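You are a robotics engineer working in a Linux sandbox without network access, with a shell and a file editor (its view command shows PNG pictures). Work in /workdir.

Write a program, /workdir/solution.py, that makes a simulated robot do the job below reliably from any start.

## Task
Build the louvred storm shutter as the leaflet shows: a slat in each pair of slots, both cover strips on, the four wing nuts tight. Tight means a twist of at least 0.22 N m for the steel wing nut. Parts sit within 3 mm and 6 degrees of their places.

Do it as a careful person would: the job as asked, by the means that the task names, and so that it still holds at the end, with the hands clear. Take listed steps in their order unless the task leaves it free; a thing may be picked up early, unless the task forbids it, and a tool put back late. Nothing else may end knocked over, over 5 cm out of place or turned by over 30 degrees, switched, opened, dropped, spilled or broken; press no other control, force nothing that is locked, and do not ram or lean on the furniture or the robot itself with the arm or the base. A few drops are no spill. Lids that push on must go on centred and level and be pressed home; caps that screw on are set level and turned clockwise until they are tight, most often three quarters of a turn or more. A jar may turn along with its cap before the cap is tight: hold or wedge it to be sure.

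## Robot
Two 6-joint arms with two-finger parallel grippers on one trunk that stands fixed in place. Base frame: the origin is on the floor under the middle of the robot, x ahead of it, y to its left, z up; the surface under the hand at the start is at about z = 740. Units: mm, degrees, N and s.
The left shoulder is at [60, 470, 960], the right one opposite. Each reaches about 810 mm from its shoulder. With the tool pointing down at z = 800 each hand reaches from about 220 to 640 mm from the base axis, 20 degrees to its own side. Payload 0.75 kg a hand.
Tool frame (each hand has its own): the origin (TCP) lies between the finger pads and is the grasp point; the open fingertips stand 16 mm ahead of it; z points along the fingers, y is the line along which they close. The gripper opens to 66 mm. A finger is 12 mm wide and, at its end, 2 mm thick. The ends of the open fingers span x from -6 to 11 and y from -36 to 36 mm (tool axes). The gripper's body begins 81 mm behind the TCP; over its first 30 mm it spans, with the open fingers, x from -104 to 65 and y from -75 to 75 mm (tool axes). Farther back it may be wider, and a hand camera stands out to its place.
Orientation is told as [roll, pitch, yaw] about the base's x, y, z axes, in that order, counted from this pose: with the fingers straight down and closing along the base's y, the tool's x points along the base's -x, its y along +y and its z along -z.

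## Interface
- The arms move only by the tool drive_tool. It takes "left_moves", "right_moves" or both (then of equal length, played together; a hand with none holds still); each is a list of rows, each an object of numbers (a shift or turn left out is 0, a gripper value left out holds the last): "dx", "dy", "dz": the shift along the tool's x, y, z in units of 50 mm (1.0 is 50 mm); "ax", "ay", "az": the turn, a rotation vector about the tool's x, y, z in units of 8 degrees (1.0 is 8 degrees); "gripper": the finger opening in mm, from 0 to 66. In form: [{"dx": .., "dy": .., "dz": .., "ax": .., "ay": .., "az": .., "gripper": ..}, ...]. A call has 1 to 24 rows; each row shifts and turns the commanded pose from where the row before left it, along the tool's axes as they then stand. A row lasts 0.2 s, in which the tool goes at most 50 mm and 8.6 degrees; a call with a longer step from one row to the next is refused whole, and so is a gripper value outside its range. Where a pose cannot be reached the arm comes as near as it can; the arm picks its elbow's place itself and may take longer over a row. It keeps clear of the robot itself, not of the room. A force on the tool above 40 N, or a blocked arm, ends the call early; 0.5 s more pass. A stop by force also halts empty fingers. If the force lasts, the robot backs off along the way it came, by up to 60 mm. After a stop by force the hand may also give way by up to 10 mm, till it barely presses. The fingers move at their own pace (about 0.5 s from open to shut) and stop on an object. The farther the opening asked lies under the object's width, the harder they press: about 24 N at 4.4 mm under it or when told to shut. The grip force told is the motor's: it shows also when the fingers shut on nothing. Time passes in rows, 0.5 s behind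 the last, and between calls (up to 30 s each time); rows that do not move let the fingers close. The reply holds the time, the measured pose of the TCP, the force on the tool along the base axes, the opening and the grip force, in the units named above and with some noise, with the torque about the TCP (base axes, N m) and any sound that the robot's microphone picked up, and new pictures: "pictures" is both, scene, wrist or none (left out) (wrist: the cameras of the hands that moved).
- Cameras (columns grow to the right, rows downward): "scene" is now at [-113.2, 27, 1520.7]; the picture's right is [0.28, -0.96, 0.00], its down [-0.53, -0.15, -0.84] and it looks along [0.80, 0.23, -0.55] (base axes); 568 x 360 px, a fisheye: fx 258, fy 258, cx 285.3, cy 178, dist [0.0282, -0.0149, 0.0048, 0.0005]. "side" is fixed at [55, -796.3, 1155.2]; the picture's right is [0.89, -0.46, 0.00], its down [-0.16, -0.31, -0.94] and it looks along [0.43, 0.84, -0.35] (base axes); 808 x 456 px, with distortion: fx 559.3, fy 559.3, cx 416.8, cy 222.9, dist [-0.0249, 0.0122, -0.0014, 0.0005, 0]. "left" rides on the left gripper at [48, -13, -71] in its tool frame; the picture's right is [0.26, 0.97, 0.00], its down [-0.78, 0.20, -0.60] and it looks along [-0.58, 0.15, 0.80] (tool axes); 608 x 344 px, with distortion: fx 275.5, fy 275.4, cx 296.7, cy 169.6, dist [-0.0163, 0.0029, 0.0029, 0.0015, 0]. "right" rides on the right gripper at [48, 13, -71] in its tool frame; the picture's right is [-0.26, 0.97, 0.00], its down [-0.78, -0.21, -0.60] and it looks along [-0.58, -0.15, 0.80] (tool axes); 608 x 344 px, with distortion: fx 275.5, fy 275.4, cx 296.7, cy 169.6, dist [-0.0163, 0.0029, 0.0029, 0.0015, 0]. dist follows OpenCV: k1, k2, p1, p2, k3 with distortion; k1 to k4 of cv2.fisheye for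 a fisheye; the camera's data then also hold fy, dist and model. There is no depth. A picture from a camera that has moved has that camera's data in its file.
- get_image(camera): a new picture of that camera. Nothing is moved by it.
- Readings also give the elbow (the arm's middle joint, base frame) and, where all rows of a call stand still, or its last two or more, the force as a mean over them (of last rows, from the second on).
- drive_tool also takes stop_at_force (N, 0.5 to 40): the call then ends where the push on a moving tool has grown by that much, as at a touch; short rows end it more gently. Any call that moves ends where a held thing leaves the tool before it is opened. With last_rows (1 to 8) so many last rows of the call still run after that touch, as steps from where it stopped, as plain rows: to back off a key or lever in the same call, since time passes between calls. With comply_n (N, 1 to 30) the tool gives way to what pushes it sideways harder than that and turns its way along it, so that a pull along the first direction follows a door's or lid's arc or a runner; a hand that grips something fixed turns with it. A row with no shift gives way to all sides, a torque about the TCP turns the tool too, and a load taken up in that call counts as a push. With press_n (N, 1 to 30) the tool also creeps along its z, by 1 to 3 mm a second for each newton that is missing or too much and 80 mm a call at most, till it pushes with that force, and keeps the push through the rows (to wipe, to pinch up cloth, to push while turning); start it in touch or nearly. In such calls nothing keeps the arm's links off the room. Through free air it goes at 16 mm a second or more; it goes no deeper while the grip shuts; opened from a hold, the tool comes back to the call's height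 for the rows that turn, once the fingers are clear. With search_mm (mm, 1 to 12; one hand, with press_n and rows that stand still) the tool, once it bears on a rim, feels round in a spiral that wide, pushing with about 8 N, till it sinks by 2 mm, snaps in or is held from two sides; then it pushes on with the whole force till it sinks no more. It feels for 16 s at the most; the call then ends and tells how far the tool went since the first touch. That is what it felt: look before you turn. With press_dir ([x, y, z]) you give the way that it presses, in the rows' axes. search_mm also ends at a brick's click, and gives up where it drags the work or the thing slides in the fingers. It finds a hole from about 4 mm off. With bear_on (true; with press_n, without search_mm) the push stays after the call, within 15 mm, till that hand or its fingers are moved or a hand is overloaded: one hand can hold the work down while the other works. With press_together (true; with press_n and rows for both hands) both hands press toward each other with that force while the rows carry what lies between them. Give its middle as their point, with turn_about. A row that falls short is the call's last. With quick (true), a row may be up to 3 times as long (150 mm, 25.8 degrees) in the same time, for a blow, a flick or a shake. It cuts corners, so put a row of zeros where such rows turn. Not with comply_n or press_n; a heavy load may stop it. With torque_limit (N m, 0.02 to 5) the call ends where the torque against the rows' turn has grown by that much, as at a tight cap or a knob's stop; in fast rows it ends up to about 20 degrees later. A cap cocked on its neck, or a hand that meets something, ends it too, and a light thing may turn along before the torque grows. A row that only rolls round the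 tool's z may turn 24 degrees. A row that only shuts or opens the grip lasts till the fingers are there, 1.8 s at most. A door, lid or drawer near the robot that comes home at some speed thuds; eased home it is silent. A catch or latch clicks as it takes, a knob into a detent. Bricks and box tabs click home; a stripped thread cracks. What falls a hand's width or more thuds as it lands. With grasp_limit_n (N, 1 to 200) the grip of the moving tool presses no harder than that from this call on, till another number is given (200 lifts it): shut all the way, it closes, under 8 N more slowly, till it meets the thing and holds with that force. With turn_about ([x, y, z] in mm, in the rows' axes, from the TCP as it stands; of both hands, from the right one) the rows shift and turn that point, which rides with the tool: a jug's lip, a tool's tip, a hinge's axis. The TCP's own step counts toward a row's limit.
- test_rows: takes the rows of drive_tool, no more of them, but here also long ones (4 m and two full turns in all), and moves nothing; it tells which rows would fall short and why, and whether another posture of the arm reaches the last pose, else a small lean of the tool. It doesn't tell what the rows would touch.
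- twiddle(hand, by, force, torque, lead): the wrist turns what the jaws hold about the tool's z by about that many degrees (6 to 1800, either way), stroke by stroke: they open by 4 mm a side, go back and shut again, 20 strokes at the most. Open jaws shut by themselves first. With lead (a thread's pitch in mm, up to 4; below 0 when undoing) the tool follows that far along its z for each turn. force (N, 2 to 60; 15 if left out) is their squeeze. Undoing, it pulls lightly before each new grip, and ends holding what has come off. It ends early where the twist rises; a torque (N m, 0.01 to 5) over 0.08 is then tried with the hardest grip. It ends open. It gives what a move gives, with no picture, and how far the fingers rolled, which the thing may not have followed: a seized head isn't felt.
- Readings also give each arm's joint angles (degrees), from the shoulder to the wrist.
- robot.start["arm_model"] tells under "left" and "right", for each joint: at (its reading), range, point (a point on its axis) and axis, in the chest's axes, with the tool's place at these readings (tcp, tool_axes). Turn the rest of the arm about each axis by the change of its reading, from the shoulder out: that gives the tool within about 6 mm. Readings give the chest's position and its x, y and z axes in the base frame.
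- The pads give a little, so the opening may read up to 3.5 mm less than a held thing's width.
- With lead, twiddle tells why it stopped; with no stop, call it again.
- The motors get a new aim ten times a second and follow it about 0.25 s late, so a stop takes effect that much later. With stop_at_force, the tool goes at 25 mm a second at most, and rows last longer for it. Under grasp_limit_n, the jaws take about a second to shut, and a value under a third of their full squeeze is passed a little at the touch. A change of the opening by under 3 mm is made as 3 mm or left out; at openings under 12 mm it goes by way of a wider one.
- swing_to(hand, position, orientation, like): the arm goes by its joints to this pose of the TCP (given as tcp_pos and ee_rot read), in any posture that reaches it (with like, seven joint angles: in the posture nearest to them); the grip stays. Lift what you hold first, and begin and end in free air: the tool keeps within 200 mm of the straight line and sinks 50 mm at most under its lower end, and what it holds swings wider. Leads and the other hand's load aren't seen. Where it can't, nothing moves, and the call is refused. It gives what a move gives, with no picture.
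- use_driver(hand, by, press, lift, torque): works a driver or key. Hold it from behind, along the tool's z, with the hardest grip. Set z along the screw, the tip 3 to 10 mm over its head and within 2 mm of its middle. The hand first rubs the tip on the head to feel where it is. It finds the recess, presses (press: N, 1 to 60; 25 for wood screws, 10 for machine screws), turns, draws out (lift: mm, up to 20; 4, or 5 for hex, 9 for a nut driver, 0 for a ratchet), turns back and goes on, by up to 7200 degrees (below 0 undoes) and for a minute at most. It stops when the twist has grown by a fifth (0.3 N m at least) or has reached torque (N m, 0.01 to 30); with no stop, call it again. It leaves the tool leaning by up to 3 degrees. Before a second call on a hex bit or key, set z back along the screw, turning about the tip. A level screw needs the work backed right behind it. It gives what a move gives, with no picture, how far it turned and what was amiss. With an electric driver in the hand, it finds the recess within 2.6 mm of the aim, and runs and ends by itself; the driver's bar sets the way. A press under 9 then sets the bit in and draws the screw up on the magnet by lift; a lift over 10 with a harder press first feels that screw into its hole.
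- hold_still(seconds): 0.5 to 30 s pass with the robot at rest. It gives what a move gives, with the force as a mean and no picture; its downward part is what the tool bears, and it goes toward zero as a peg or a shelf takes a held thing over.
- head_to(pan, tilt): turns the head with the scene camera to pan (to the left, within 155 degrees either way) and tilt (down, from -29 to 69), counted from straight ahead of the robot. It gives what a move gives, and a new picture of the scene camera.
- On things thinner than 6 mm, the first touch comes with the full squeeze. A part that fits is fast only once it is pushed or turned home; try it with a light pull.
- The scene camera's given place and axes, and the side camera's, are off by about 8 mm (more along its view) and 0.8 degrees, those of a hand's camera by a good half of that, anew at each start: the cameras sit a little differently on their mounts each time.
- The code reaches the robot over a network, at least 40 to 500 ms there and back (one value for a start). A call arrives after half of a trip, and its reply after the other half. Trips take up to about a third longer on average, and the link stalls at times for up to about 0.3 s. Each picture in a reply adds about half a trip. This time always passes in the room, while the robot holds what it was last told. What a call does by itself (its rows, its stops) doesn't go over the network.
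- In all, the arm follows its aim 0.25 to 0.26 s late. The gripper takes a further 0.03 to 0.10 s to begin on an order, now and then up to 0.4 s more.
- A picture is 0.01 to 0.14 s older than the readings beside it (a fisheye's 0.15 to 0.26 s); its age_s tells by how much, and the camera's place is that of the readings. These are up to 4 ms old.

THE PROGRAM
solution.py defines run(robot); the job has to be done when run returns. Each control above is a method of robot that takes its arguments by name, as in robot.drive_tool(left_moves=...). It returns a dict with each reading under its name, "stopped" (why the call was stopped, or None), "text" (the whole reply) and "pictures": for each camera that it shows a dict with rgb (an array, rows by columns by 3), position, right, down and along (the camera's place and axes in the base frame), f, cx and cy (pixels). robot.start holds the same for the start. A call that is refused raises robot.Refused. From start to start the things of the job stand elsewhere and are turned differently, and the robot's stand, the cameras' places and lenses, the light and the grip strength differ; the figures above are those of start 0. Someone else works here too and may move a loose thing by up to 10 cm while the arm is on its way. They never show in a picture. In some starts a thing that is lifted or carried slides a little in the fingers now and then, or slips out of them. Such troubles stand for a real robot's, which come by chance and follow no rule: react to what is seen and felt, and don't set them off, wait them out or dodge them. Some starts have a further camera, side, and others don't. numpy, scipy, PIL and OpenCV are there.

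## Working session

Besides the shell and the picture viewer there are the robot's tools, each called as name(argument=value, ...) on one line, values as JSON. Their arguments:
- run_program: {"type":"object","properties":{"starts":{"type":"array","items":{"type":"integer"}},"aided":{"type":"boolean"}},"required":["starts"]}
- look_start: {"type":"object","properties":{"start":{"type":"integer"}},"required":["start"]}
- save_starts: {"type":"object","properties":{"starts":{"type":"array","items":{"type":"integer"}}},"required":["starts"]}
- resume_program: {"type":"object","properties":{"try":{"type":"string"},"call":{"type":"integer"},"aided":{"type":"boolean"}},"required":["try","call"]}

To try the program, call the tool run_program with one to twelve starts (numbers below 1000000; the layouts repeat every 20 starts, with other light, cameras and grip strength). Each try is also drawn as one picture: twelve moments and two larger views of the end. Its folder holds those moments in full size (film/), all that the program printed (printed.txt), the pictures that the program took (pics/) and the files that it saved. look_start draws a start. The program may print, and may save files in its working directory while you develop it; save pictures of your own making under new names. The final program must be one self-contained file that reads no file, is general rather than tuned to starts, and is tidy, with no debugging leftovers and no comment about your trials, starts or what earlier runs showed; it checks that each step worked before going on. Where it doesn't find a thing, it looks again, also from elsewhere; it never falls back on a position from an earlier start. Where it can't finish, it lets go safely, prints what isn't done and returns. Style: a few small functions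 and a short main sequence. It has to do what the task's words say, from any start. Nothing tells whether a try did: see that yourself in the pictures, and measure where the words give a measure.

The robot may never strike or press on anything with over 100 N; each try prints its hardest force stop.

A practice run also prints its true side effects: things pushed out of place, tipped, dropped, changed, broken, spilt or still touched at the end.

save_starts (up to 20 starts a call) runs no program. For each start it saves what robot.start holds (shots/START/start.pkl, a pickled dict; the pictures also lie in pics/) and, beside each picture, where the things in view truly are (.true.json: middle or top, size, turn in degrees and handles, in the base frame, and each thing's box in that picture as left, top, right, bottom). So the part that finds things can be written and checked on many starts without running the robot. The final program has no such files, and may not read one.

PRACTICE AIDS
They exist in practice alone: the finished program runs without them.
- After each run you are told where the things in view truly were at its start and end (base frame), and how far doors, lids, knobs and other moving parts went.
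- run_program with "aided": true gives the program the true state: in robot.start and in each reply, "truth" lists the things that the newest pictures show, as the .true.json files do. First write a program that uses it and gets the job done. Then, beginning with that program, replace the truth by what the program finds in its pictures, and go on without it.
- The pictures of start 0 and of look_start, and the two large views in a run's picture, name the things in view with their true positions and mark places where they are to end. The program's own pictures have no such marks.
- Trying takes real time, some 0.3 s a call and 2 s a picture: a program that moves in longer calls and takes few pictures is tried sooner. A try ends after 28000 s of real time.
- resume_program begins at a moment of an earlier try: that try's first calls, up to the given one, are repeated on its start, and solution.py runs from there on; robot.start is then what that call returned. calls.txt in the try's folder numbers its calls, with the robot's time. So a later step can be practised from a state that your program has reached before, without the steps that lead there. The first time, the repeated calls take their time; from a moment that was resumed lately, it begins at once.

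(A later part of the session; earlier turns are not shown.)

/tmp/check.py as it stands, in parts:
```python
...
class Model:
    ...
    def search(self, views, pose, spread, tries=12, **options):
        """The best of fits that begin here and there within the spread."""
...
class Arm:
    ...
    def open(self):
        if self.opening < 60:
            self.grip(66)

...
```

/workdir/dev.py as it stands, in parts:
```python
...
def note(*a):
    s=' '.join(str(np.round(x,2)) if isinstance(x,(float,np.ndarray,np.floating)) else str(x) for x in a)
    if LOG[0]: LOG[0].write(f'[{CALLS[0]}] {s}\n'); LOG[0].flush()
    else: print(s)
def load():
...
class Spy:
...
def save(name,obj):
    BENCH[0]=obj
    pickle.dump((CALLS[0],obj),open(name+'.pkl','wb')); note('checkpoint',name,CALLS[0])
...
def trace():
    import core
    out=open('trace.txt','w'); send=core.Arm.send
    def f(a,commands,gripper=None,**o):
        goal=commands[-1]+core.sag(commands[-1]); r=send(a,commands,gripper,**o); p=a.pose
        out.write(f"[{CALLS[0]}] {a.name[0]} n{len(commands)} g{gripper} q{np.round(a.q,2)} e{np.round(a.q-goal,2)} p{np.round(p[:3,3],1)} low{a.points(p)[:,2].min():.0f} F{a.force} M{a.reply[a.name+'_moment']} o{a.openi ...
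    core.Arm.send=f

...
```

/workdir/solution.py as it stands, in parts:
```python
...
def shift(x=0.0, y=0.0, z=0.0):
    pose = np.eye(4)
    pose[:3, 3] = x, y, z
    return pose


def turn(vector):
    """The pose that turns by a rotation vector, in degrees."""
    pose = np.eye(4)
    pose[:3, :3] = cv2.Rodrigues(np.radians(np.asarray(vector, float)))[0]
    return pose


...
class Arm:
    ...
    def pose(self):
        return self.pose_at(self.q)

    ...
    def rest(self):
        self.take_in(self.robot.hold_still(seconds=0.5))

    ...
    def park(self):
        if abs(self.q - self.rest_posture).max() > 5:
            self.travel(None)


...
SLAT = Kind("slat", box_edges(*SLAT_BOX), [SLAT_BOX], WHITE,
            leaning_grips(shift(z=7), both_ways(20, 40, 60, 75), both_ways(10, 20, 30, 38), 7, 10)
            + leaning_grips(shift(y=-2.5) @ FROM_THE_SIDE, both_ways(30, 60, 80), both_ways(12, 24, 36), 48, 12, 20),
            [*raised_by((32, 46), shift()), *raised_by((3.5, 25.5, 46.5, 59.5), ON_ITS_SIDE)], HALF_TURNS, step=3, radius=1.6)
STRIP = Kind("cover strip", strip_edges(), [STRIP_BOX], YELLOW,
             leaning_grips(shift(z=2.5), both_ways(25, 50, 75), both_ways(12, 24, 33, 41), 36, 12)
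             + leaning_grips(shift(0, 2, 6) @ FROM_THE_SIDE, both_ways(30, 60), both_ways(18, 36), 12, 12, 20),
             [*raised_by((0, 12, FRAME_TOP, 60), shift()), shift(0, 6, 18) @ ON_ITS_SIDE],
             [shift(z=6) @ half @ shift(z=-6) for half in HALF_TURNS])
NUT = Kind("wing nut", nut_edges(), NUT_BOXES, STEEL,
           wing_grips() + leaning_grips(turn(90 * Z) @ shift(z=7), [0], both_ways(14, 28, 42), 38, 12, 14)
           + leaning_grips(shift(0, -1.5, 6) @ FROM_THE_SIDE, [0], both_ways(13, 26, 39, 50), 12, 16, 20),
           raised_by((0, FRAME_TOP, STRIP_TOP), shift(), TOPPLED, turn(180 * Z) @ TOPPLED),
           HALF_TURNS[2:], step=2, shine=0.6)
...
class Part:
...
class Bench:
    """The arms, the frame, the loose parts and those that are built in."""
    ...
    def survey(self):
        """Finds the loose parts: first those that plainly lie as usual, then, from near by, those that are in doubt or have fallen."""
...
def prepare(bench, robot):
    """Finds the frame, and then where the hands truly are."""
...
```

View /workdir/runs/042_start93/film.png

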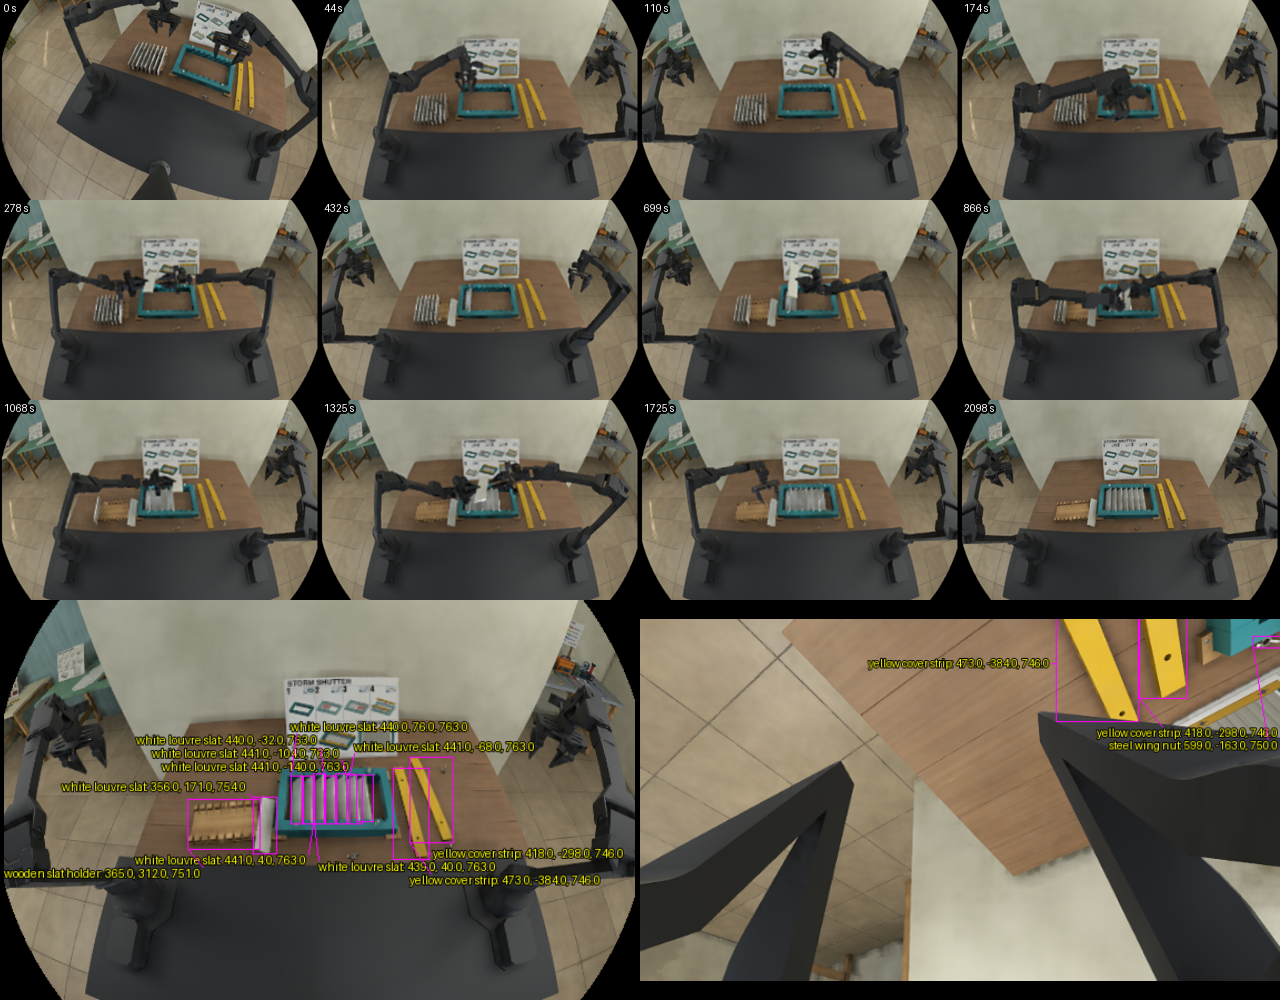

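View /workdir/runs/042_start99/film.png

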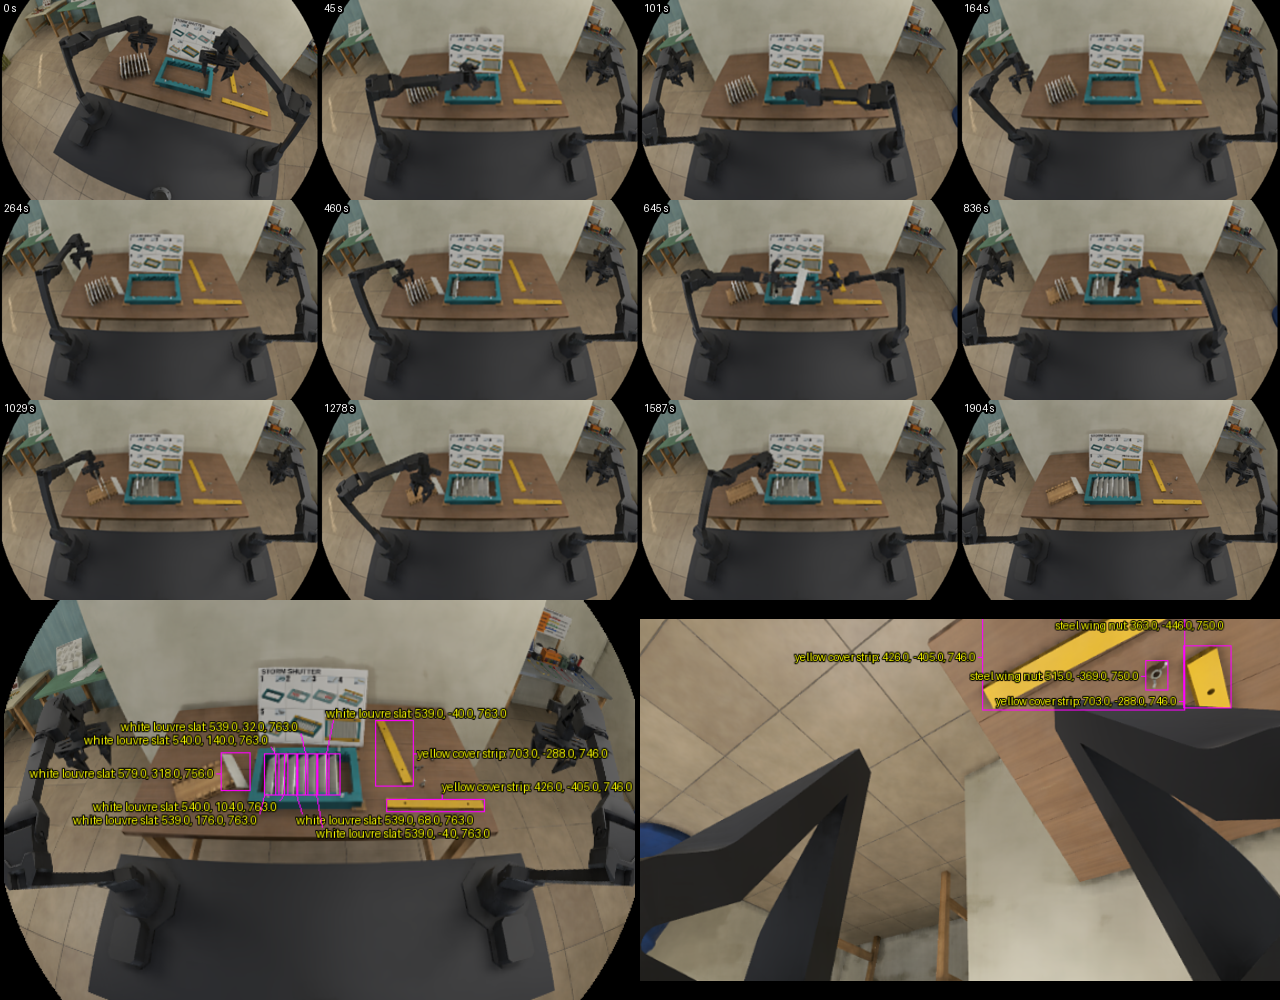

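```bash
cd /workdir && python - <<'E'
from PIL import Image, ImageDraw
import glob,re
for s in (93,99):
    fs=sorted(glob.glob(f'runs/042_start{s}/pics/*.png'),key=lambda f:int(re.search(r'/(\d+)_\w+.png',f)[1]))
    print(len(fs), [f.split('/')[-1][:-4] for f in fs[-50:]])
    fs=[f for f in fs[-30:] if 'left' in f][-12:]
    W,H=456,258
    im=Image.new('RGB',(W*4,H*3))
    for i,f in enumerate(fs):
        t=Image.open(f).resize((W,H)); ImageDraw.Draw(t).text((2,2),f.split('/')[-1],fill=(255,0,0)); im.paste(t,(i%4*W,i//4*H))
    im.save(f'v/end{s}.png')
E
cat dev.py drv_all.py drv_res.py
```

```text
298 ['1197_right', '1200_right', '1206_left', '1210_left', '1214_left', '1217_left', '1220_left', '1223_left', '1226_left', '1229_left', '1232_left', '1235_left', '1238_left', '1241_left', '1245_right', '1248_right', '1251_right', '1254_right', '1257_right', '1260_right', '1263_right', '1266_right', '1269_right', '1272_right', '1278_left', '1283_left', '1286_left', '1289_left', '1292_left', '1295_left', '1298_left', '1301_left', '1304_left', '1307_left', '1310_left', '1313_left', '1317_right', '1320_right', '1323_right', '1326_right', '1329_right', '1332_right', '1335_right', '1338_right', '1341_right', '1344_right', '1349_left', '1353_left', '1359_right', '1364_right']
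270 ['1101_right', '1104_right', '1107_right', '1110_right', '1116_left', '1121_left', '1125_left', '1128_left', '1131_left', '1134_left', '1137_left', '1140_left', '1143_left', '1146_left', '1149_left', '1154_left', '1158_right', '1161_right', '1164_right', '1167_right', '1170_right', '1173_right', '1176_right', '1179_right', '1182_right', '1185_right', '1191_left', '1197_left', '1201_left', '1204_left', '1207_left', '1210_left', '1213_left', '1216_left', '1219_left', '1222_left', '1225_left', '1228_left', '1232_right', '1235_right', '1238_right', '1241_right', '1244_right', '1247_right', '1250_right', '1253_right', '1256_right', '1259_right', '1265_left', '1269_left']
"""Development helpers: joins the source parts, logs, checkpoints."""
import glob, pickle, sys, os, types, numpy as np
np.set_printoptions(suppress=True, linewidth=170, precision=2)
LOG=[None]; CALLS=[0]
def note(*a):
    s=' '.join(str(np.round(x,2)) if isinstance(x,(float,np.ndarray,np.floating)) else str(x) for x in a)
    if LOG[0]: LOG[0].write(f'[{CALLS[0]}] {s}\n'); LOG[0].flush()
    else: print(s)
def load():
    m=types.ModuleType('core'); m.note=note; m.sketch=sketch; sys.modules['core']=m
    for f in sorted(glob.glob('/workdir/src/*.py')): exec(compile(open(f).read(),f,'exec'),m.__dict__)
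    m.View.__getstate__=lambda v:{'lens':v.lens,'pose':v.pose}
    def vcopy(v):
        w=object.__new__(m.View); w.__dict__.update(v.__dict__); return w
    m.View.__copy__=vcopy
    m.View.__setstate__=lambda v,d:v.__init__(d['lens'],d['pose'])
    m.Kind.__getstate__=lambda k:{'name':k.name}
    return m
class Spy:
    def __init__(s,robot,calls=0):
        s._r=robot; s.start=robot.start; s.Refused=robot.Refused; CALLS[0]=calls; LOG[0]=open('log.txt','w'); s.last=robot.start
    def __getattr__(s,n):
        def f(**k):
            CALLS[0]+=1; r=getattr(s._r,n)(**k)
            if 'left_tcp_pos' in r: s.last=r
            if r.get('stopped'): note('STOP',n,r['stopped'])
            if 'sound' in r or 'heard' in r: note('SOUND',r.get('sound'),r.get('heard'))
            return r
        return f
    def __getstate__(s): return {}
    def __setstate__(s,d): pass
def save(name,obj):
    BENCH[0]=obj
    pickle.dump((CALLS[0],obj),open(name+'.pkl','wb')); note('checkpoint',name,CALLS[0])
def restore(path): return pickle.load(open(path,'rb'))
SK=[0]; BENCH=[None]
def sketch(view,items,zoom=2):
    import cv2,core
    im=cv2.resize(view.lens['rgb'][...,::-1],None,fx=zoom,fy=zoom,interpolation=cv2.INTER_CUBIC)
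    for m,P in items:
        seen,pts,_=m.visible(view,P)
        for u in view.project(core.apply(P,pts[seen])): cv2.circle(im,tuple(((u+.5)*zoom).astype(int)),1,(0,0,255),-1)
    SK[0]+=1; cv2.imwrite(f'sk{CALLS[0]:04d}_{SK[0]}.jpg',im)
    if BENCH[0]: pickle.dump((view.lens,view.pose,[P for m,P in items],BENCH[0]),open(f'sk{CALLS[0]:04d}_{SK[0]}.pkl','wb'))
def relink(b,robot=None):
    import core
    K={k.name:k for k in vars(core).values() if isinstance(k,core.Kind)}
    for a in b.arms:
        a.robot=robot; a.barred=getattr(a,'barred',[]); b.whim=getattr(b,'whim',0); b.rack=getattr(b,'rack',[])
        if hasattr(a,'bias'): a.command=a.command-a.bias; del a.bias
    for p in b.loose+b.built+[a.load for a in b.arms if a.load]: p.kind=K[p.kind.name]
    return b
def resume(robot,name):
    t=robot.start['time']
    for f in sorted(glob.glob(f'/workdir/runs/*/{name}.pkl'),reverse=True):
        n,b=restore(f)
        if any(abs(a.reply['time']-t)<4 and np.allclose(a.reply['left_tcp_pos'],robot.start['left_tcp_pos'],atol=5) for a in b.arms):
            for a in b.arms:
                if not hasattr(a,'lens'):
                    import core; from t20 import pic; a.lens=core.View(pic(sorted(glob.glob(os.path.dirname(f)+f'/pics/*{a.name}.png'))[0]),None)
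            robot=Spy(robot,n); BENCH[0]=b; note('resumed',f); return robot,relink(b,robot),os.path.dirname(f)
    raise SystemExit(f"no checkpoint {t} {robot.start['left_tcp_pos']} {robot.start['right_tcp_pos']}")
def trace():
    import core
    out=open('trace.txt','w'); send=core.Arm.send
    def f(a,commands,gripper=None,**o):
        goal=commands[-1]+core.sag(commands[-1]); r=send(a,commands,gripper,**o); p=a.pose
        out.write(f"[{CALLS[0]}] {a.name[0]} n{len(commands)} g{gripper} q{np.round(a.q,2)} e{np.round(a.q-goal,2)} p{np.round(p[:3,3],1)} low{a.points(p)[:,2].min():.0f} F{a.force} M{a.reply[a.name+'_moment']} o{a.opening}\n".replace('  ',' ').replace('  ',' ')); out.flush(); return r
    core.Arm.send=f

def _lens_state(v):
    return {k:x for k,x in v.__dict__.items() if k not in ('rgb',)}
import sys,pickle,traceback; sys.path.insert(0,'/workdir')
import dev; from dev import note,sketch
c=dev.load(); from core import *
def run(robot):
    robot=dev.Spy(robot,0); dev.trace(); p0=c.persist; s0=c.Bench.survey; n=[0,0]
    def persist(b,f,p):
        ok=p0(b,f,p); dev.save(f'step{n[0]}',b); n[0]+=1; return ok
    def survey(b):
        dev.BENCH[0]=b; dev.save(f'presurvey{n[1]}',b); s0(b); note('found',[sum(p.kind is k for p in b.loose) for k in (SLAT,STRIP,NUT)],[(p.kind.name,p.pose[:3,3].round(),p.pose[2,:3].round(2)) for p in b.loose if p.astray]); dev.save(f'survey{n[1]}',b); n[1]+=1
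    c.persist=persist; c.Bench.survey=survey
    try: c.run(robot)
    except Exception: note(traceback.format_exc()); print('EXCEPTION')
import sys,pickle,traceback; sys.path.insert(0,'/workdir')
import dev; from dev import note,sketch
c=dev.load(); from core import *
NAME='step9'; ONLY=2
def run(robot):
    robot,b,folder=dev.resume(robot,NAME); dev.trace(); s0=c.Bench.survey; n=[0,0]
    def survey(b):
        dev.save(f'rpresurvey{n[1]}',b); s0(b); note('found',[(p.kind.name,p.pose[:3,3].round()) for p in b.loose]); dev.save(f'rsurvey{n[1]}',b); n[1]+=1
    c.Bench.survey=survey
    try:
        for step,place in [(fit_nut,s) for s in STUDS[:ONLY]]:
            print(place,persist(b,step,place)); dev.save(f'rstep{n[0]}',b); n[0]+=1
        withdraw(b)
    except Exception: note(traceback.format_exc()); print('EXCEPTION')
```

View /workdir/v/end93.png

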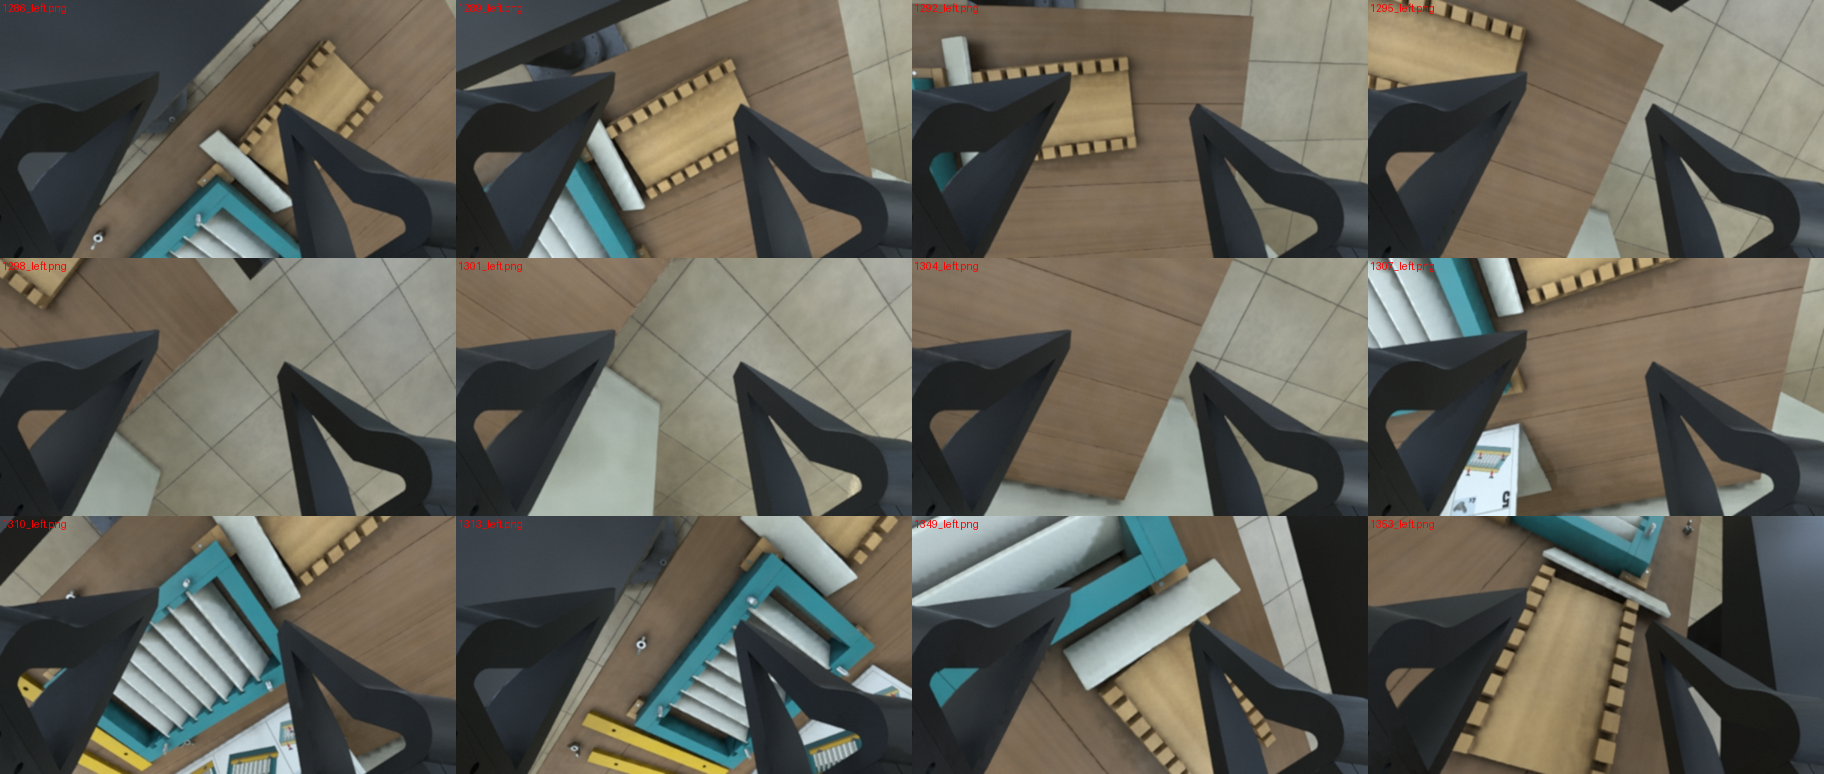

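View /workdir/v/end99.png

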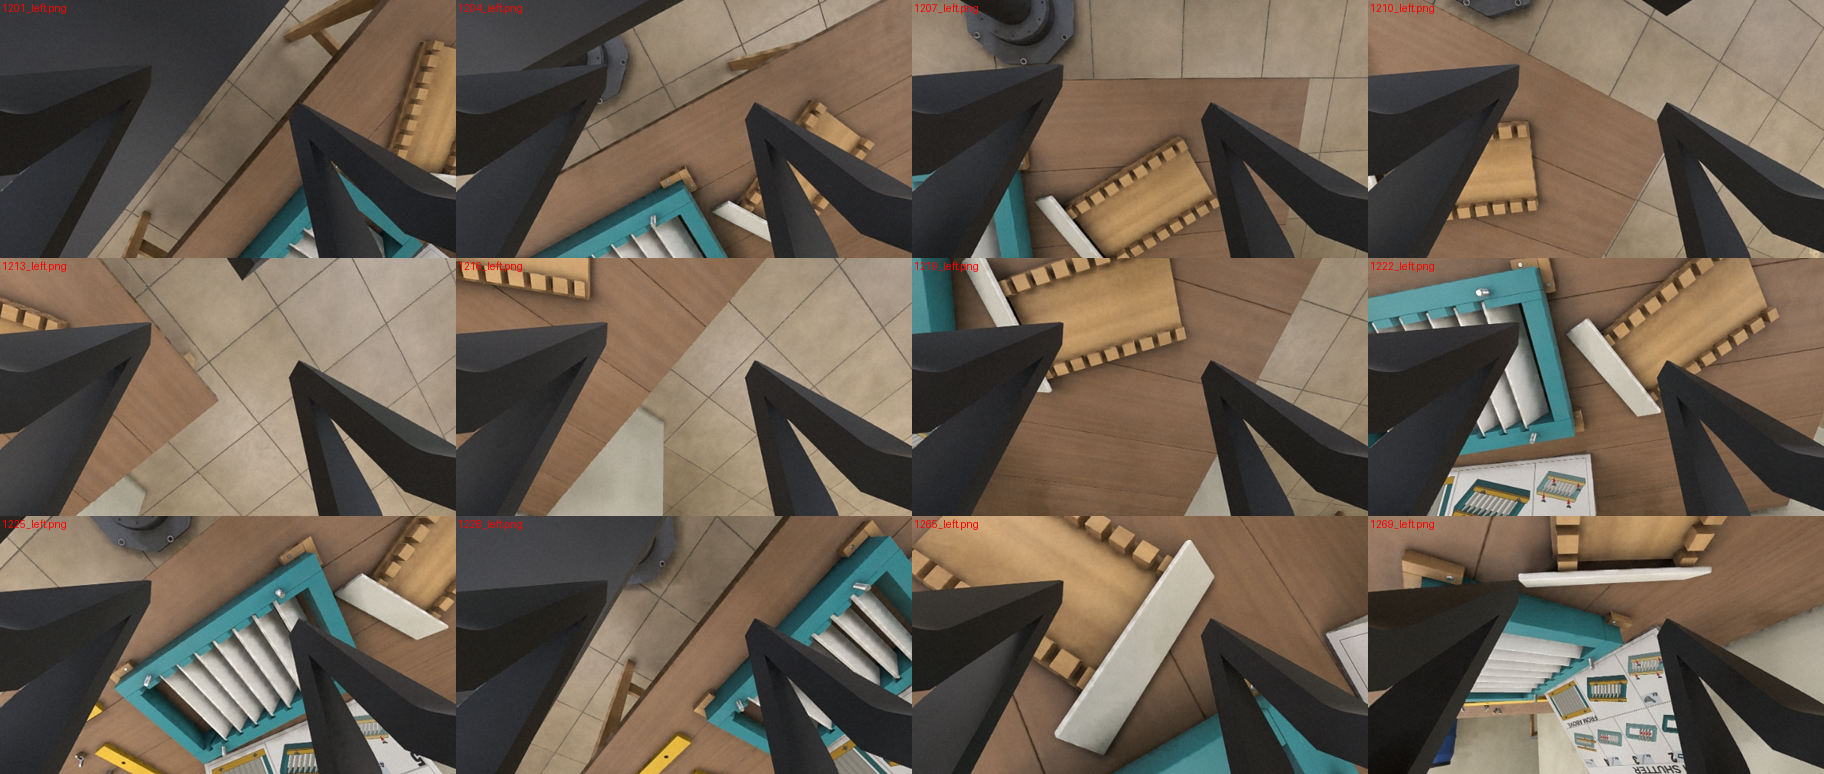

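```bash
cd /workdir && cat src/a_base* src/d_arm*
```

```text
import contextlib
import copy
import functools
import itertools
from collections import namedtuple

import cv2
import numpy as np
from numpy.linalg import inv, norm
from scipy.optimize import least_squares


class Failed(Exception):
    """A step did not work."""


# ---------------------------------------------------------------- geometry

X, Y, Z = np.eye(3)


def shift(x=0.0, y=0.0, z=0.0):
    pose = np.eye(4)
    pose[:3, 3] = x, y, z
    return pose


def turn(vector):
    """The pose that turns by a rotation vector, in degrees."""
    pose = np.eye(4)
    pose[:3, :3] = cv2.Rodrigues(np.radians(np.asarray(vector, float)))[0]
    return pose


def twist(six):
    return shift(*six[:3]) @ turn(six[3:])


def untwist(pose):
    """The shift and the rotation vector of a pose."""
    r = pose[:3, :3]
    sine = np.array([r[2, 1] - r[1, 2], r[0, 2] - r[2, 0], r[1, 0] - r[0, 1]]) / 2
    angle = np.arctan2(norm(sine), (np.trace(r) - 1) / 2)
    vector = sine / np.sinc(angle / np.pi) if angle < 3 else cv2.Rodrigues(r.copy())[0].ravel()
    return np.r_[pose[:3, 3], np.degrees(vector)]


def apply(pose, points):
    return np.asarray(points, float) @ pose[:3, :3].T + pose[:3, 3]


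def between(a, b, part):
    return a @ twist(untwist(inv(a) @ b) * part)


def unit(vectors):
    return vectors / (norm(vectors, axis=-1, keepdims=True) + 1e-9)


def heading(vector):
    return np.degrees(np.arctan2(vector[1], vector[0]))


def wrap(angle, period=360):
    return (angle + period / 2) % period - period / 2


def grid(low, high, step):
    axes = [np.linspace(a, b, int(np.ceil((b - a) / step)) + 1) for a, b in zip(low, high)]
    return np.stack(np.meshgrid(*axes, indexing="ij"), -1).reshape(-1, len(axes))


def cloud(boxes, step=16):
    return np.concatenate([grid(low, high, step) for low, high in boxes])


def gap(points, things):
    """The least distance from points to things, each a pose and its boxes (low corner, high corner)."""
    least, columns = np.inf, points.T.copy()
    for pose, boxes in things:
        local = pose[:3, :3].T @ (columns - pose[:3, 3:])
        low, high = np.array(boxes, float).transpose(1, 0, 2)[..., None]
        least = min(least, np.square(local - np.minimum(np.maximum(local, low), high)).sum(1).min())
    return np.sqrt(least)


DOWN = turn(180 * Y)
RANDOM = np.random.default_rng(0)


# ---------------------------------------------------------------- the arms

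UPPER_ARM, UPPER_ARM_SET, FOREARM, HAND = 305.85, 11.22, 300.05, 199.7
LOWEST, HIGHEST = np.array([-120, -60, 23, -150, 16, -172]), np.array([120, 69.5, 165, 150, 121, 172])
HAND_BODY = [((-22, -76, -102), (22, 76, -72)), ((20, -25, -94), (66, 25, -66)),
             ((-110, -24, -155), (-30, 24, -92)), ((-38, -32, -230), (25, 32, -100))]
BODY_POINTS = cloud(HAND_BODY)
FOREARM_BOX = ((-35, -35, -FOREARM), (35, 35, 20))
STAND = [((-300, -480, -220), (132, 480, -122)), ((-80, -80, -122), (80, 80, 60)),
         ((-300, 300, -122), (30, 640, 800)), ((-300, -640, -122), (30, -300, 800))]
FINGERTIP = DOWN @ shift(-3.5, 0, -16)
CRUISE = 100


def finger_boxes(opening, solid=True):
    """The tapering fingers as a stack of boxes, or as the cross-sections at which these begin."""
    depths, boxes = (16, 16, 12, 8, 4, 0, -5, -12, -25, -40, -55, -72), []
    for front, back in zip(depths, depths[1:]):
        low, high, thick = (np.interp(-back, (-16, 12, 40, 72), taper)
                            for taper in ((-1.5, -12, -23, -33), (8.5, 16, 24, 33), (2, 15, 27, 27)))
        boxes += [((low, y, back), (high, y + thick, front if solid else back)) for y in (opening / 2, -opening / 2 - thick)]
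    return boxes


@functools.lru_cache(None)
def finger_points(opening):
    return cloud(finger_boxes(opening, False), 12)


def forward(q):
    """The tool's pose, seen from the shoulder, at six joint angles."""
    elbow = turn(q[0] * Z) @ turn((q[1] + UPPER_ARM_SET) * Y) @ shift(z=UPPER_ARM)
    wrist = elbow @ turn((q[2] - UPPER_ARM_SET) * Y) @ shift(z=FOREARM)
    return wrist @ turn(q[3] * Z) @ turn(q[4] * Y) @ turn(q[5] * Z) @ shift(z=HAND)


def inverse(pose):
    """The joint angles, elbow up, for a pose seen from the shoulder; the arm stretches where it is too short."""
    wrist = pose[:3, 3] - HAND * pose[:3, 2]
    d = norm(wrist)
    slope = np.degrees(np.arccos(wrist[2] / d))
    upper = slope - np.degrees(np.arccos(min(1, (UPPER_ARM**2 + d * d - FOREARM**2) / (2 * UPPER_ARM * d))))
    fore = slope + np.degrees(np.arccos(min(1, (FOREARM**2 + d * d - UPPER_ARM**2) / (2 * FOREARM * d))))
    r = (turn(heading(wrist) * Z) @ turn(fore * Y)).T @ pose
    return np.array([heading(wrist), upper - UPPER_ARM_SET, fore - upper + UPPER_ARM_SET,
                     heading(r[:2, 2]), np.degrees(np.arccos(np.clip(r[2, 2], -1, 1))), heading((-r[2, 0], r[2, 1]))])


def allowed(q, beyond=0):
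    """A posture within the joints' limits; an elbow that is too straight bends so that the hand keeps its height and lean."""
    return np.clip(q + max(0, LOWEST[2] - beyond - q[2]) * np.array([0, -0.5, 1, 0, -0.5, 0]), LOWEST - beyond, HIGHEST + beyond)


def postures_along(*stops):
    """The postures that lie between these, some degrees apart."""
    return np.concatenate([np.linspace(a, b, int(abs(b - a).max() / 3) + 3)[1:] for a, b in zip(stops, stops[1:])])[:-1]


def sag(q):
    """How far the arm's weight bends each joint from its command."""
    angles = np.radians([q[1] + UPPER_ARM_SET, q[1] + q[2], q[3], q[4]])
    (upper, fore, roll, pitch), cosine = np.sin(angles), np.cos(angles)
    return np.array([0, 1.06 * upper + 0.52 * fore, 0.7 * fore, -0.45 * roll * pitch * fore,
                     0.4 * (cosine[2] * cosine[3] * fore + pitch * cosine[1]), 0])


def drag(q):
    """How far friction makes each joint trail its command."""
    return np.array([0.33, 0.28 + 0.36 * sag(q)[1], 0.38, 0.17, 0.15, 0.23])


class Arm:
    """One arm, commanded by joint angles. Its true pose is the reading corrected by base, zero and mount."""

    def __init__(self, robot, name):
        self.robot, self.name = robot, name
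        self.side = 1 if name == "left" else -1
        self.shoulder = shift(60, 470 * self.side, 960)
        self.base, self.zero = self.shoulder, np.zeros(6)
        self.other, self.load, self.held, self.leaflet, self.barred = None, None, None, BEHIND_THE_FRAME, []
        self.read(robot.start)
        self.lens = View(robot.start["pictures"][name], None)
        self.mount = inv(self.shoulder @ forward(self.q)) @ told_pose(self.lens.lens)
        self.command = self.q - sag(self.q)
        self.rest_posture = np.array([20 * self.side, -25, 105, 0, 95, 0.0])

    def read(self, reply):
        self.reply = reply
        roll, pitch, yaw = reply[self.name + "_ee_rot"]
        told = shift(*reply[self.name + "_tcp_pos"]) @ turn(yaw * Z) @ turn(pitch * Y) @ turn(roll * X) @ DOWN
        self.q = inverse(inv(self.shoulder) @ told)
        self.opening, self.grip_force = reply[self.name + "_opening"], reply[self.name + "_grip_force"]
        self.force = np.array(reply[self.name + "_contact_force"])
        self.torque = reply[self.name + "_moment"][2]
        if self.load:
            self.load.pose = self.pose @ self.held

    def take_in(self, reply):
        """Reads both arms, and notices a part that has left the fingers."""
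        for arm in (self, self.other):
            arm.read(reply)
        for arm in (self, self.other):
            if arm.load and arm.opening < 1:
                name, arm.load = arm.load.kind.name, None
                note("DROP", name, arm.name, arm.pose[:3, 3])
                raise Failed(f"the {name} has slipped out of the fingers")

    def pose_at(self, q):
        return self.base @ forward(q + self.zero)

    def joints_for(self, pose):
        return inverse(inv(self.base) @ pose) - self.zero

    @property
    def pose(self):
        return self.pose_at(self.q)

    def slack(self, pose):
        """The degrees left to the nearest joint limit at this pose; below zero it is out of reach."""
        q = self.joints_for(pose)
        return min((q - LOWEST).min(), (HIGHEST - q).min())

    def send(self, commands, gripper=None, **options):
        """Plays joint commands, one to a row. A torque_limit ends them early, and so does a nut that turns in the fingers."""
        poses = [forward(c) for c in [self.command, *commands]]
        steps = [untwist(inv(a) @ b) / np.repeat([50, 8], 3) for a, b in zip(poses, poses[1:])]
        rows = [dict(zip(("dx", "dy", "dz", "ax", "ay", "az"), step.tolist())) for step in steps]
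        if gripper is not None:
            rows[0]["gripper"] = float(gripper)
        for i in range(0, len(rows), 24):
            reply = self.robot.drive_tool(**{self.name + "_moves": rows[i:i + 24]}, **options)
            trouble = reply["stopped"] or ("as far as the arm can" in reply["text"] and "it cannot go on")
            self.read(reply)
            if trouble and not reply["stopped"]:
                self.barred.append(self.pose)
            self.command = self.q - sag(self.q) if trouble else commands[:i + 24][-1]
            self.take_in(reply)
            if trouble and not self.load and ("torque" in trouble or "held thing" in trouble):
                return
            if trouble:
                note("SHORT", self.name, self.reply["text"][self.reply["text"].find("as far as") - 60:][:200])
                raise Failed(f"the {self.name} arm is stopped: {trouble}")

    def follow(self, path, **options):
        """Runs through joint angles, each commanded ahead by the sag and the friction that it will meet."""
        rows, before, last = [], self.q, self.command
        for q in (allowed(q, 2) for q in path):
            command = q - sag(q) + drag(q) * np.tanh((q - before) / 0.05)
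            for count in itertools.count(1):
                part = np.linspace(last, command, count + 1)
                steps = np.array([untwist(inv(forward(a)) @ forward(b)) for a, b in zip(part, part[1:])])
                if norm(steps[:, :3], axis=1).max() < 48 and norm(steps[:, 3:], axis=1).max() < 8.4:
                    break
            rows, before, last = [*rows, *part[1:]], q, command
        self.send(rows, **options)

    def line(self, *poses, step=10):
        """Goes straight from pose to pose, by step mm a row."""
        path = []
        for start, end in zip([self.pose, *poses], poses):
            way = untwist(inv(start) @ end)
            count = int(max(norm(way[:3]) / step, norm(way[3:]) / min(step, 8))) + 1
            path += [self.joints_for(between(start, end, (i + 1) / count)) for i in range(count)]
        self.follow(path)

    def nudge(self, by):
        """Shifts the command, so that the hand pushes or pulls a little more."""
        self.send([self.joints_for(shift(*by) @ self.pose_at(self.command))])

    def miss(self, pose, points, ahead=np.zeros(3)):
        """How far these points of the tool are from where they would be at a pose; the way ahead counts less."""
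        errors = apply(self.pose, points) - apply(pose, points)
        return norm(errors - 0.7 * np.outer(errors @ ahead, ahead), axis=1).max()

    def settle(self, pose, tolerance, points=((0, 0, 12),), ahead=np.zeros(3), tries=14):
        """Nudges each joint across its friction until these points of the tool are within tolerance."""
        target, boost = self.joints_for(pose), np.zeros(6)
        for _ in range(tries):
            if self.miss(pose, points, ahead) < tolerance:
                return True
            before, error = self.q, target - self.q
            way, active = np.sign(error), abs(error) > [0.06, 0.06, 0.1, 0.15, 0.15, 0.15]
            self.send([np.where(active, target + (drag(target) + boost) * way, before) - sag(target)])
            moved = active & ((self.q - before) * way > 0.1)
            self.command = self.command + 0.5 * moved * (self.q - sag(target) + drag(target) * way - self.command)
            boost = np.where(active & ~moved, boost + 0.1, 0)
        return self.miss(pose, points, ahead) < tolerance

    def grip(self, opening, **options):
        self.send([self.command] * 2, gripper=opening, **options)
        return self.opening

    def open(self):
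        if self.opening < 60:
            self.grip(66)

    def rest(self):
        self.take_in(self.robot.hold_still(seconds=0.5))

    def look(self):
        self.rest()
        view = View(self.robot.get_image(camera=self.name)["pictures"][self.name], self.pose @ self.mount)
        view.covered &= cv2.dilate(view.outline([(self.pose, finger_boxes(self.opening)), *self.other.shape()]), np.ones((17, 17)))
        return view

    def forearm(self, q):
        return self.pose_at(q) @ inv(turn(q[3] * Z) @ turn(q[4] * Y) @ turn(q[5] * Z) @ shift(z=HAND))

    def forearm_points(self, q):
        return apply(self.forearm(q), cloud([FOREARM_BOX], 70))

    def shape(self):
        """The hand and the forearm as they stand."""
        return [(self.pose, HAND_BODY + finger_boxes(self.opening)), (self.forearm(self.q), [FOREARM_BOX])]

    def points(self, pose):
        """Points of the hand, and of what it holds, with the tool at this pose."""
        load = [apply(self.held, self.load.kind.cloud)] if self.load else []
        return apply(pose, np.concatenate([BODY_POINTS, finger_points(round(self.opening)), *load]))

    def tall_things(self):
        load = [(self.other.load.pose, self.other.load.kind.boxes)] if self.other.load else []
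        return [self.leaflet, (self.base, STAND), (self.other.base, STAND), *self.other.shape(), *load]

    def room(self, q, things):
        """The arm's distance from these things in this posture; none unless it is above all that lies on the table."""
        points = self.points(self.pose_at(q))
        return gap(np.r_[points, self.forearm_points(q)], things) if points[:, 2].min() > CRUISE - 10 else 0

    def raised(self, pose):
        """The posture at, or straight above, this pose in which the hand may travel."""
        q = allowed(self.joints_for(shift(z=max(0, CRUISE - self.points(pose)[:, 2].min())) @ pose))
        while self.points(self.pose_at(q))[:, 2].min() < CRUISE - 1 and q[1] > LOWEST[1]:
            q[1] -= 0.5
        return q

    def detours(self, start, goal):
        """Ways round the louvres for a nut, which could not be got out from between them."""
        tool = self.pose_at((start + goal) / 2)
        shifts = np.array([(-150, 20), (-140, 215), (120, 215)]) * (1, self.side) - (tool @ self.held)[:2, 3]
        ring = [self.raised(shift(*by) @ tool) for by in shifts]
        for vias in (vias for count in range(4) for vias in itertools.permutations(ring, count)):
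            if all(any(abs((self.pose_at(q) @ self.held)[:2, 3]) > (98, 185)) for q in postures_along(start, *vias, goal)):
                yield vias

    def route(self, start, goal):
        """Postures by way of which the hand gets freely from one to the other."""
        things, random = self.tall_things(), np.random.default_rng(0)
        least = np.clip(min(self.room(start, things), self.room(goal, things)) - 1, 3, 18)

        def by_chance(trial):
            vias = [start + (goal - start) * part for part in np.sort(random.uniform(0, 1, min(trial, 1 + trial % 2)))]
            strays = min(1, trial / 30) * random.normal((0, -15, -5, 0, 0, 0), (12, 10, 15, 15, 15, 5), (len(vias), 6))
            return [(q + stray - (0, 6, 0, 0, 0, 0)).clip(LOWEST, HIGHEST) for q, stray in zip(vias, strays)]

        detours = self.detours(start, goal) if self.load and self.load.kind is NUT else []
        for trial, vias in enumerate(itertools.chain(detours, map(by_chance, range(300)))):
            postures = random.permutation(postures_along(start, *vias, goal))
            if all(self.room(q, things) > (18 if trial < 100 else least) for q in postures):
                return [*vias, goal]
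        raise Failed(f"the {self.name} arm finds no free way")

    def travel(self, pose):
        """Goes up, over and down to a pose; an empty other hand gets out of the way first."""
        if not self.other.load and pose is not None:
            self.other.park()
        if not self.load and self.grip_force > 5 and self.opening > 1:
            self.grip(min(66, self.opening + 12))
        start = self.raised(self.pose)
        if abs(start - self.q).max() > 1:
            self.line(self.pose_at(start), step=15)
        for q in self.route(start, self.rest_posture if pose is None else self.raised(pose)):
            self.follow([q])
        if pose is not None and self.points(pose)[:, 2].min() < CRUISE:
            self.line(pose, step=15)

    def park(self):
        if abs(self.q - self.rest_posture).max() > 5:
            self.travel(None)
```

```bash
cd /workdir && cp solution.py final_v9.py && for s in 93 99; do echo == $s; awk '$2>170 && $2<460' runs/042_start$s/calls.txt | awk '{printf "%s:%s:%s ", $1,$2,substr($4,1,1)}'; echo; done; python - <<'E'
import json,glob
f=sorted(glob.glob('shots/0/**/*.true.json',recursive=True))
for x in f[:1]:
    for t in (json.load(open(x)) if isinstance(json.load(open(x)),list) else json.load(open(x)).get('things',[])):
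        if 'holder' in str(t): print(t)
E
cat src/e_calib* | sed -n 1,200p | grep -n "def \|screens"
```

```text
== 93
128:170.8:d 129:171.9:h 130:172.0:g 131:173.8:d 132:175.0:h 133:175.1:g 134:179.3:d 135:182.1:d 136:183.3:h 137:183.4:g 138:185.0:d 139:186.2:h 140:186.2:g 141:187.6:d 142:188.8:h 143:188.9:g 144:190.3:d 145:191.4:h 146:191.5:g 147:193.0:d 148:194.1:h 149:194.3:g 150:196.1:d 151:197.2:h 152:197.3:g 153:199.0:d 154:200.2:h 155:200.3:g 156:202.0:d 157:203.2:h 158:203.3:g 159:205.0:d 160:206.2:h 161:206.3:g 162:208.0:d 163:209.1:h 164:209.2:g 165:221.3:d 166:224.1:d 167:224.9:d 168:226.0:h 169:226.1:g 170:227.8:d 171:229.2:d 172:231.2:d 173:232.1:d 174:232.9:d 175:234.1:d 176:236.0:d 177:238.1:d 178:239.8:d 179:244.2:d 180:248.9:d 181:250.0:h 182:250.1:g 183:253.2:d 184:254.3:h 185:254.5:g 186:263.7:d 187:264.8:h 188:265.0:g 189:270.9:d 190:275.2:d 191:276.6:d 192:277.9:d 193:278.9:d 194:279.7:d 195:280.6:d 196:282.7:d 197:283.6:d 198:284.4:d 199:285.6:d 200:286.8:d 201:288.9:d 202:294.4:d 203:295.9:d 204:297.9:d 205:299.2:d 206:300.4:d 207:304.4:d 208:305.3:d 209:306.4:h 210:306.5:g 211:308.9:d 212:310.9:d 213:312.3:d 214:313.4:h 215:313.5:g 216:318.3:d 217:319.6:d 218:320.5:d 219:321.3:d 220:322.1:d 221:322.9:d 222:323.8:d 223:324.6:d 224:325.5:d 225:326.3:d 226:328.1:d 227:330.1:d 228:332.6:d 229:336.3:d 230:337.4:h 231:337.5:g 232:343.1:d 233:344.2:h 234:344.3:g 235:349.0:d 236:350.2:d 237:351.8:d 238:355.3:d 239:359.2:d 240:362.9:d 241:363.8:d 242:364.9:h 243:365.1:g 244:367.6:d 245:369.6:d 246:370.6:d 247:371.7:h 248:371.8:g 249:373.4:d 250:374.9:d 251:376.9:d 252:377.7:d 253:379.0:d 254:380.6:d 255:382.7:d 256:384.3:d 257:386.9:d 258:388.4:d 259:389.5:h 260:389.6:g 261:390.9:d 262:392.1:h 263:392.2:g 264:393.7:d 265:394.8:h 266:394.9:g 267:396.3:d 268:397.4:h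 269:397.5:g 270:399.0:d 271:400.1:h 272:400.3:g 273:402.1:d 274:403.2:h 275:403.4:g 276:405.1:d 277:406.3:h 278:406.4:g 279:408.1:d 280:409.2:h 281:409.4:g 282:410.9:d 283:412.0:h 284:412.1:g 285:413.9:d 286:415.0:h 287:415.1:g 288:419.2:d 289:422.2:d 290:423.6:d 291:424.8:h 292:424.9:g 293:426.4:d 294:427.6:h 295:427.7:g 296:429.0:d 297:430.1:h 298:430.2:g 299:431.6:d 300:432.7:h 301:432.8:g 302:434.2:d 303:435.3:h 304:435.4:g 305:437.1:d 306:438.3:h 307:438.4:g 308:440.1:d 309:441.2:h 310:441.3:g 311:443.1:d 312:444.2:h 313:444.3:g 314:445.9:d 315:447.0:h 316:447.1:g 317:448.9:d 318:450.0:h 319:450.3:g 
== 99
124:170.6:d 125:171.7:h 126:171.7:g 127:173.4:d 128:174.5:h 129:174.6:g 130:176.3:d 131:177.4:h 132:177.5:g 133:178.7:d 134:180.1:d 135:181.1:h 136:181.2:g 137:185.4:d 138:188.2:d 139:189.3:h 140:189.3:g 141:190.8:d 142:191.9:h 143:192.0:g 144:193.3:d 145:194.3:h 146:194.4:g 147:195.8:d 148:196.8:h 149:196.9:g 150:198.2:d 151:199.3:h 152:199.4:g 153:201.1:d 154:202.2:h 155:202.2:g 156:203.9:d 157:205.0:h 158:205.1:g 159:207.0:d 160:208.1:h 161:208.1:g 162:209.8:d 163:210.9:h 164:211.1:g 165:212.8:d 166:213.8:h 167:213.9:g 168:224.4:d 169:229.8:d 170:230.6:d 171:231.7:h 172:231.8:g 173:233.6:d 174:234.9:d 175:237.0:d 176:238.2:d 177:239.8:d 178:241.5:d 179:244.9:d 180:246.3:d 181:247.4:h 182:247.5:g 183:249.0:d 184:250.1:h 185:250.2:g 186:251.7:d 187:252.7:h 188:252.8:g 189:254.4:d 190:255.5:h 191:255.6:g 192:256.8:d 193:257.9:h 194:258.0:g 195:259.7:d 196:260.8:h 197:260.9:g 198:262.5:d 199:263.6:h 200:263.7:g 201:265.4:d 202:266.5:h 203:266.6:g 204:268.2:d 205:269.2:h 206:269.3:g 207:270.9:d 208:272.3:d 209:273.5:d 210:274.6:h 211:274.7:g 212:278.8:d 213:281.6:d 214:282.8:h 215:282.9:g 216:284.1:d 217:285.2:h 218:285.3:g 219:286.7:d 220:287.8:h 221:287.9:g 222:289.4:d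 223:290.5:h 224:290.5:g 225:291.8:d 226:292.9:h 227:293.0:g 228:294.6:d 229:295.7:h 230:295.8:g 231:297.3:d 232:298.4:h 233:298.4:g 234:300.1:d 235:301.2:h 236:301.3:g 237:302.8:d 238:303.9:h 239:303.9:g 240:305.6:d 241:306.7:h 242:306.8:g 243:340.8:d 244:343.6:d 245:344.7:h 246:344.8:g 247:347.2:d 248:348.3:h 249:348.4:g 250:352.8:d 251:356.6:d 252:358.4:d 253:359.2:d 254:360.3:h 255:360.4:g 256:362.2:d 257:363.6:d 258:365.4:d 259:366.2:d 260:366.9:d 261:367.7:d 262:369.4:d 263:370.9:d 264:372.6:d 265:374.8:d 266:376.0:d 267:382.7:d 268:383.7:d 269:384.8:h 270:384.9:g 271:388.5:d 272:389.6:h 273:389.7:g 274:397.2:d 275:398.3:h 276:398.4:g 277:410.0:d 278:411.3:d 279:412.1:d 280:412.9:d 281:413.9:d 282:415.7:d 283:417.7:d 284:419.1:d 285:424.8:d 286:425.7:d 287:426.8:h 288:426.9:g 289:428.8:d 290:429.8:d 291:432.8:d 292:433.9:h 293:433.9:g 294:442.1:d 295:443.5:d 296:444.7:d 297:446.3:d 298:447.7:d 299:450.2:d 300:452.0:d 301:452.9:d 302:454.0:h 303:454.0:g 
{'name': 'wooden slat holder', 'centre': [493.0, 440.0, 751.0], 'size': [224.0, 150.0, 22.0], 'yaw': -60.0, 'tilt': 0, 'foot_top_z': [740.0, 762.0], 'box': [227, 53, 404, 187]}
9:def is_teal(rgb):
13:def find_frame(robot):
29:def find_leaflet(view, frame):
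40:def frame_in(view):
55:def calibration_postures(arm, count, random):
80:def solve_calibration(arm, sightings, base, mount):
91:    def misfit(x):
100:def calibrate(arm, seed):
```

```bash
cd /workdir && cat > drv_mid.py <<'E'
import sys,pickle,traceback; sys.path.insert(0,'/workdir')
import dev; from dev import note,sketch
c=dev.load(); from core import *
def run(robot):
    late=robot.start['time']>300
    robot=dev.Spy(robot,259 if late else 181); dev.trace()
    robot.start=dict(robot.start,pictures={n:robot.get_image(camera=n)['pictures'][n] for n in ('left','right')})
    try:
        b=Bench(robot); prepare(b,robot)
        if late: b.built.append(Part(SLAT,shift(0,126,23.3)@turn(45*X)))
        dev.save('presurvey0',b); b.survey()
        note('found',[sum(p.kind is k for p in b.loose) for k in (SLAT,STRIP,NUT)],[(p.kind.name,p.pose[:3,3].round(),p.pose[2,:3].round(2)) for p in b.loose if p.astray])
        for a in b.arms: a.park()
        b.left.rest(); dev.save('mid',b)
    except Exception: note(traceback.format_exc()); print('EXCEPTION')
E
cp drv_mid.py solution.py
```

```text
(no output)
```

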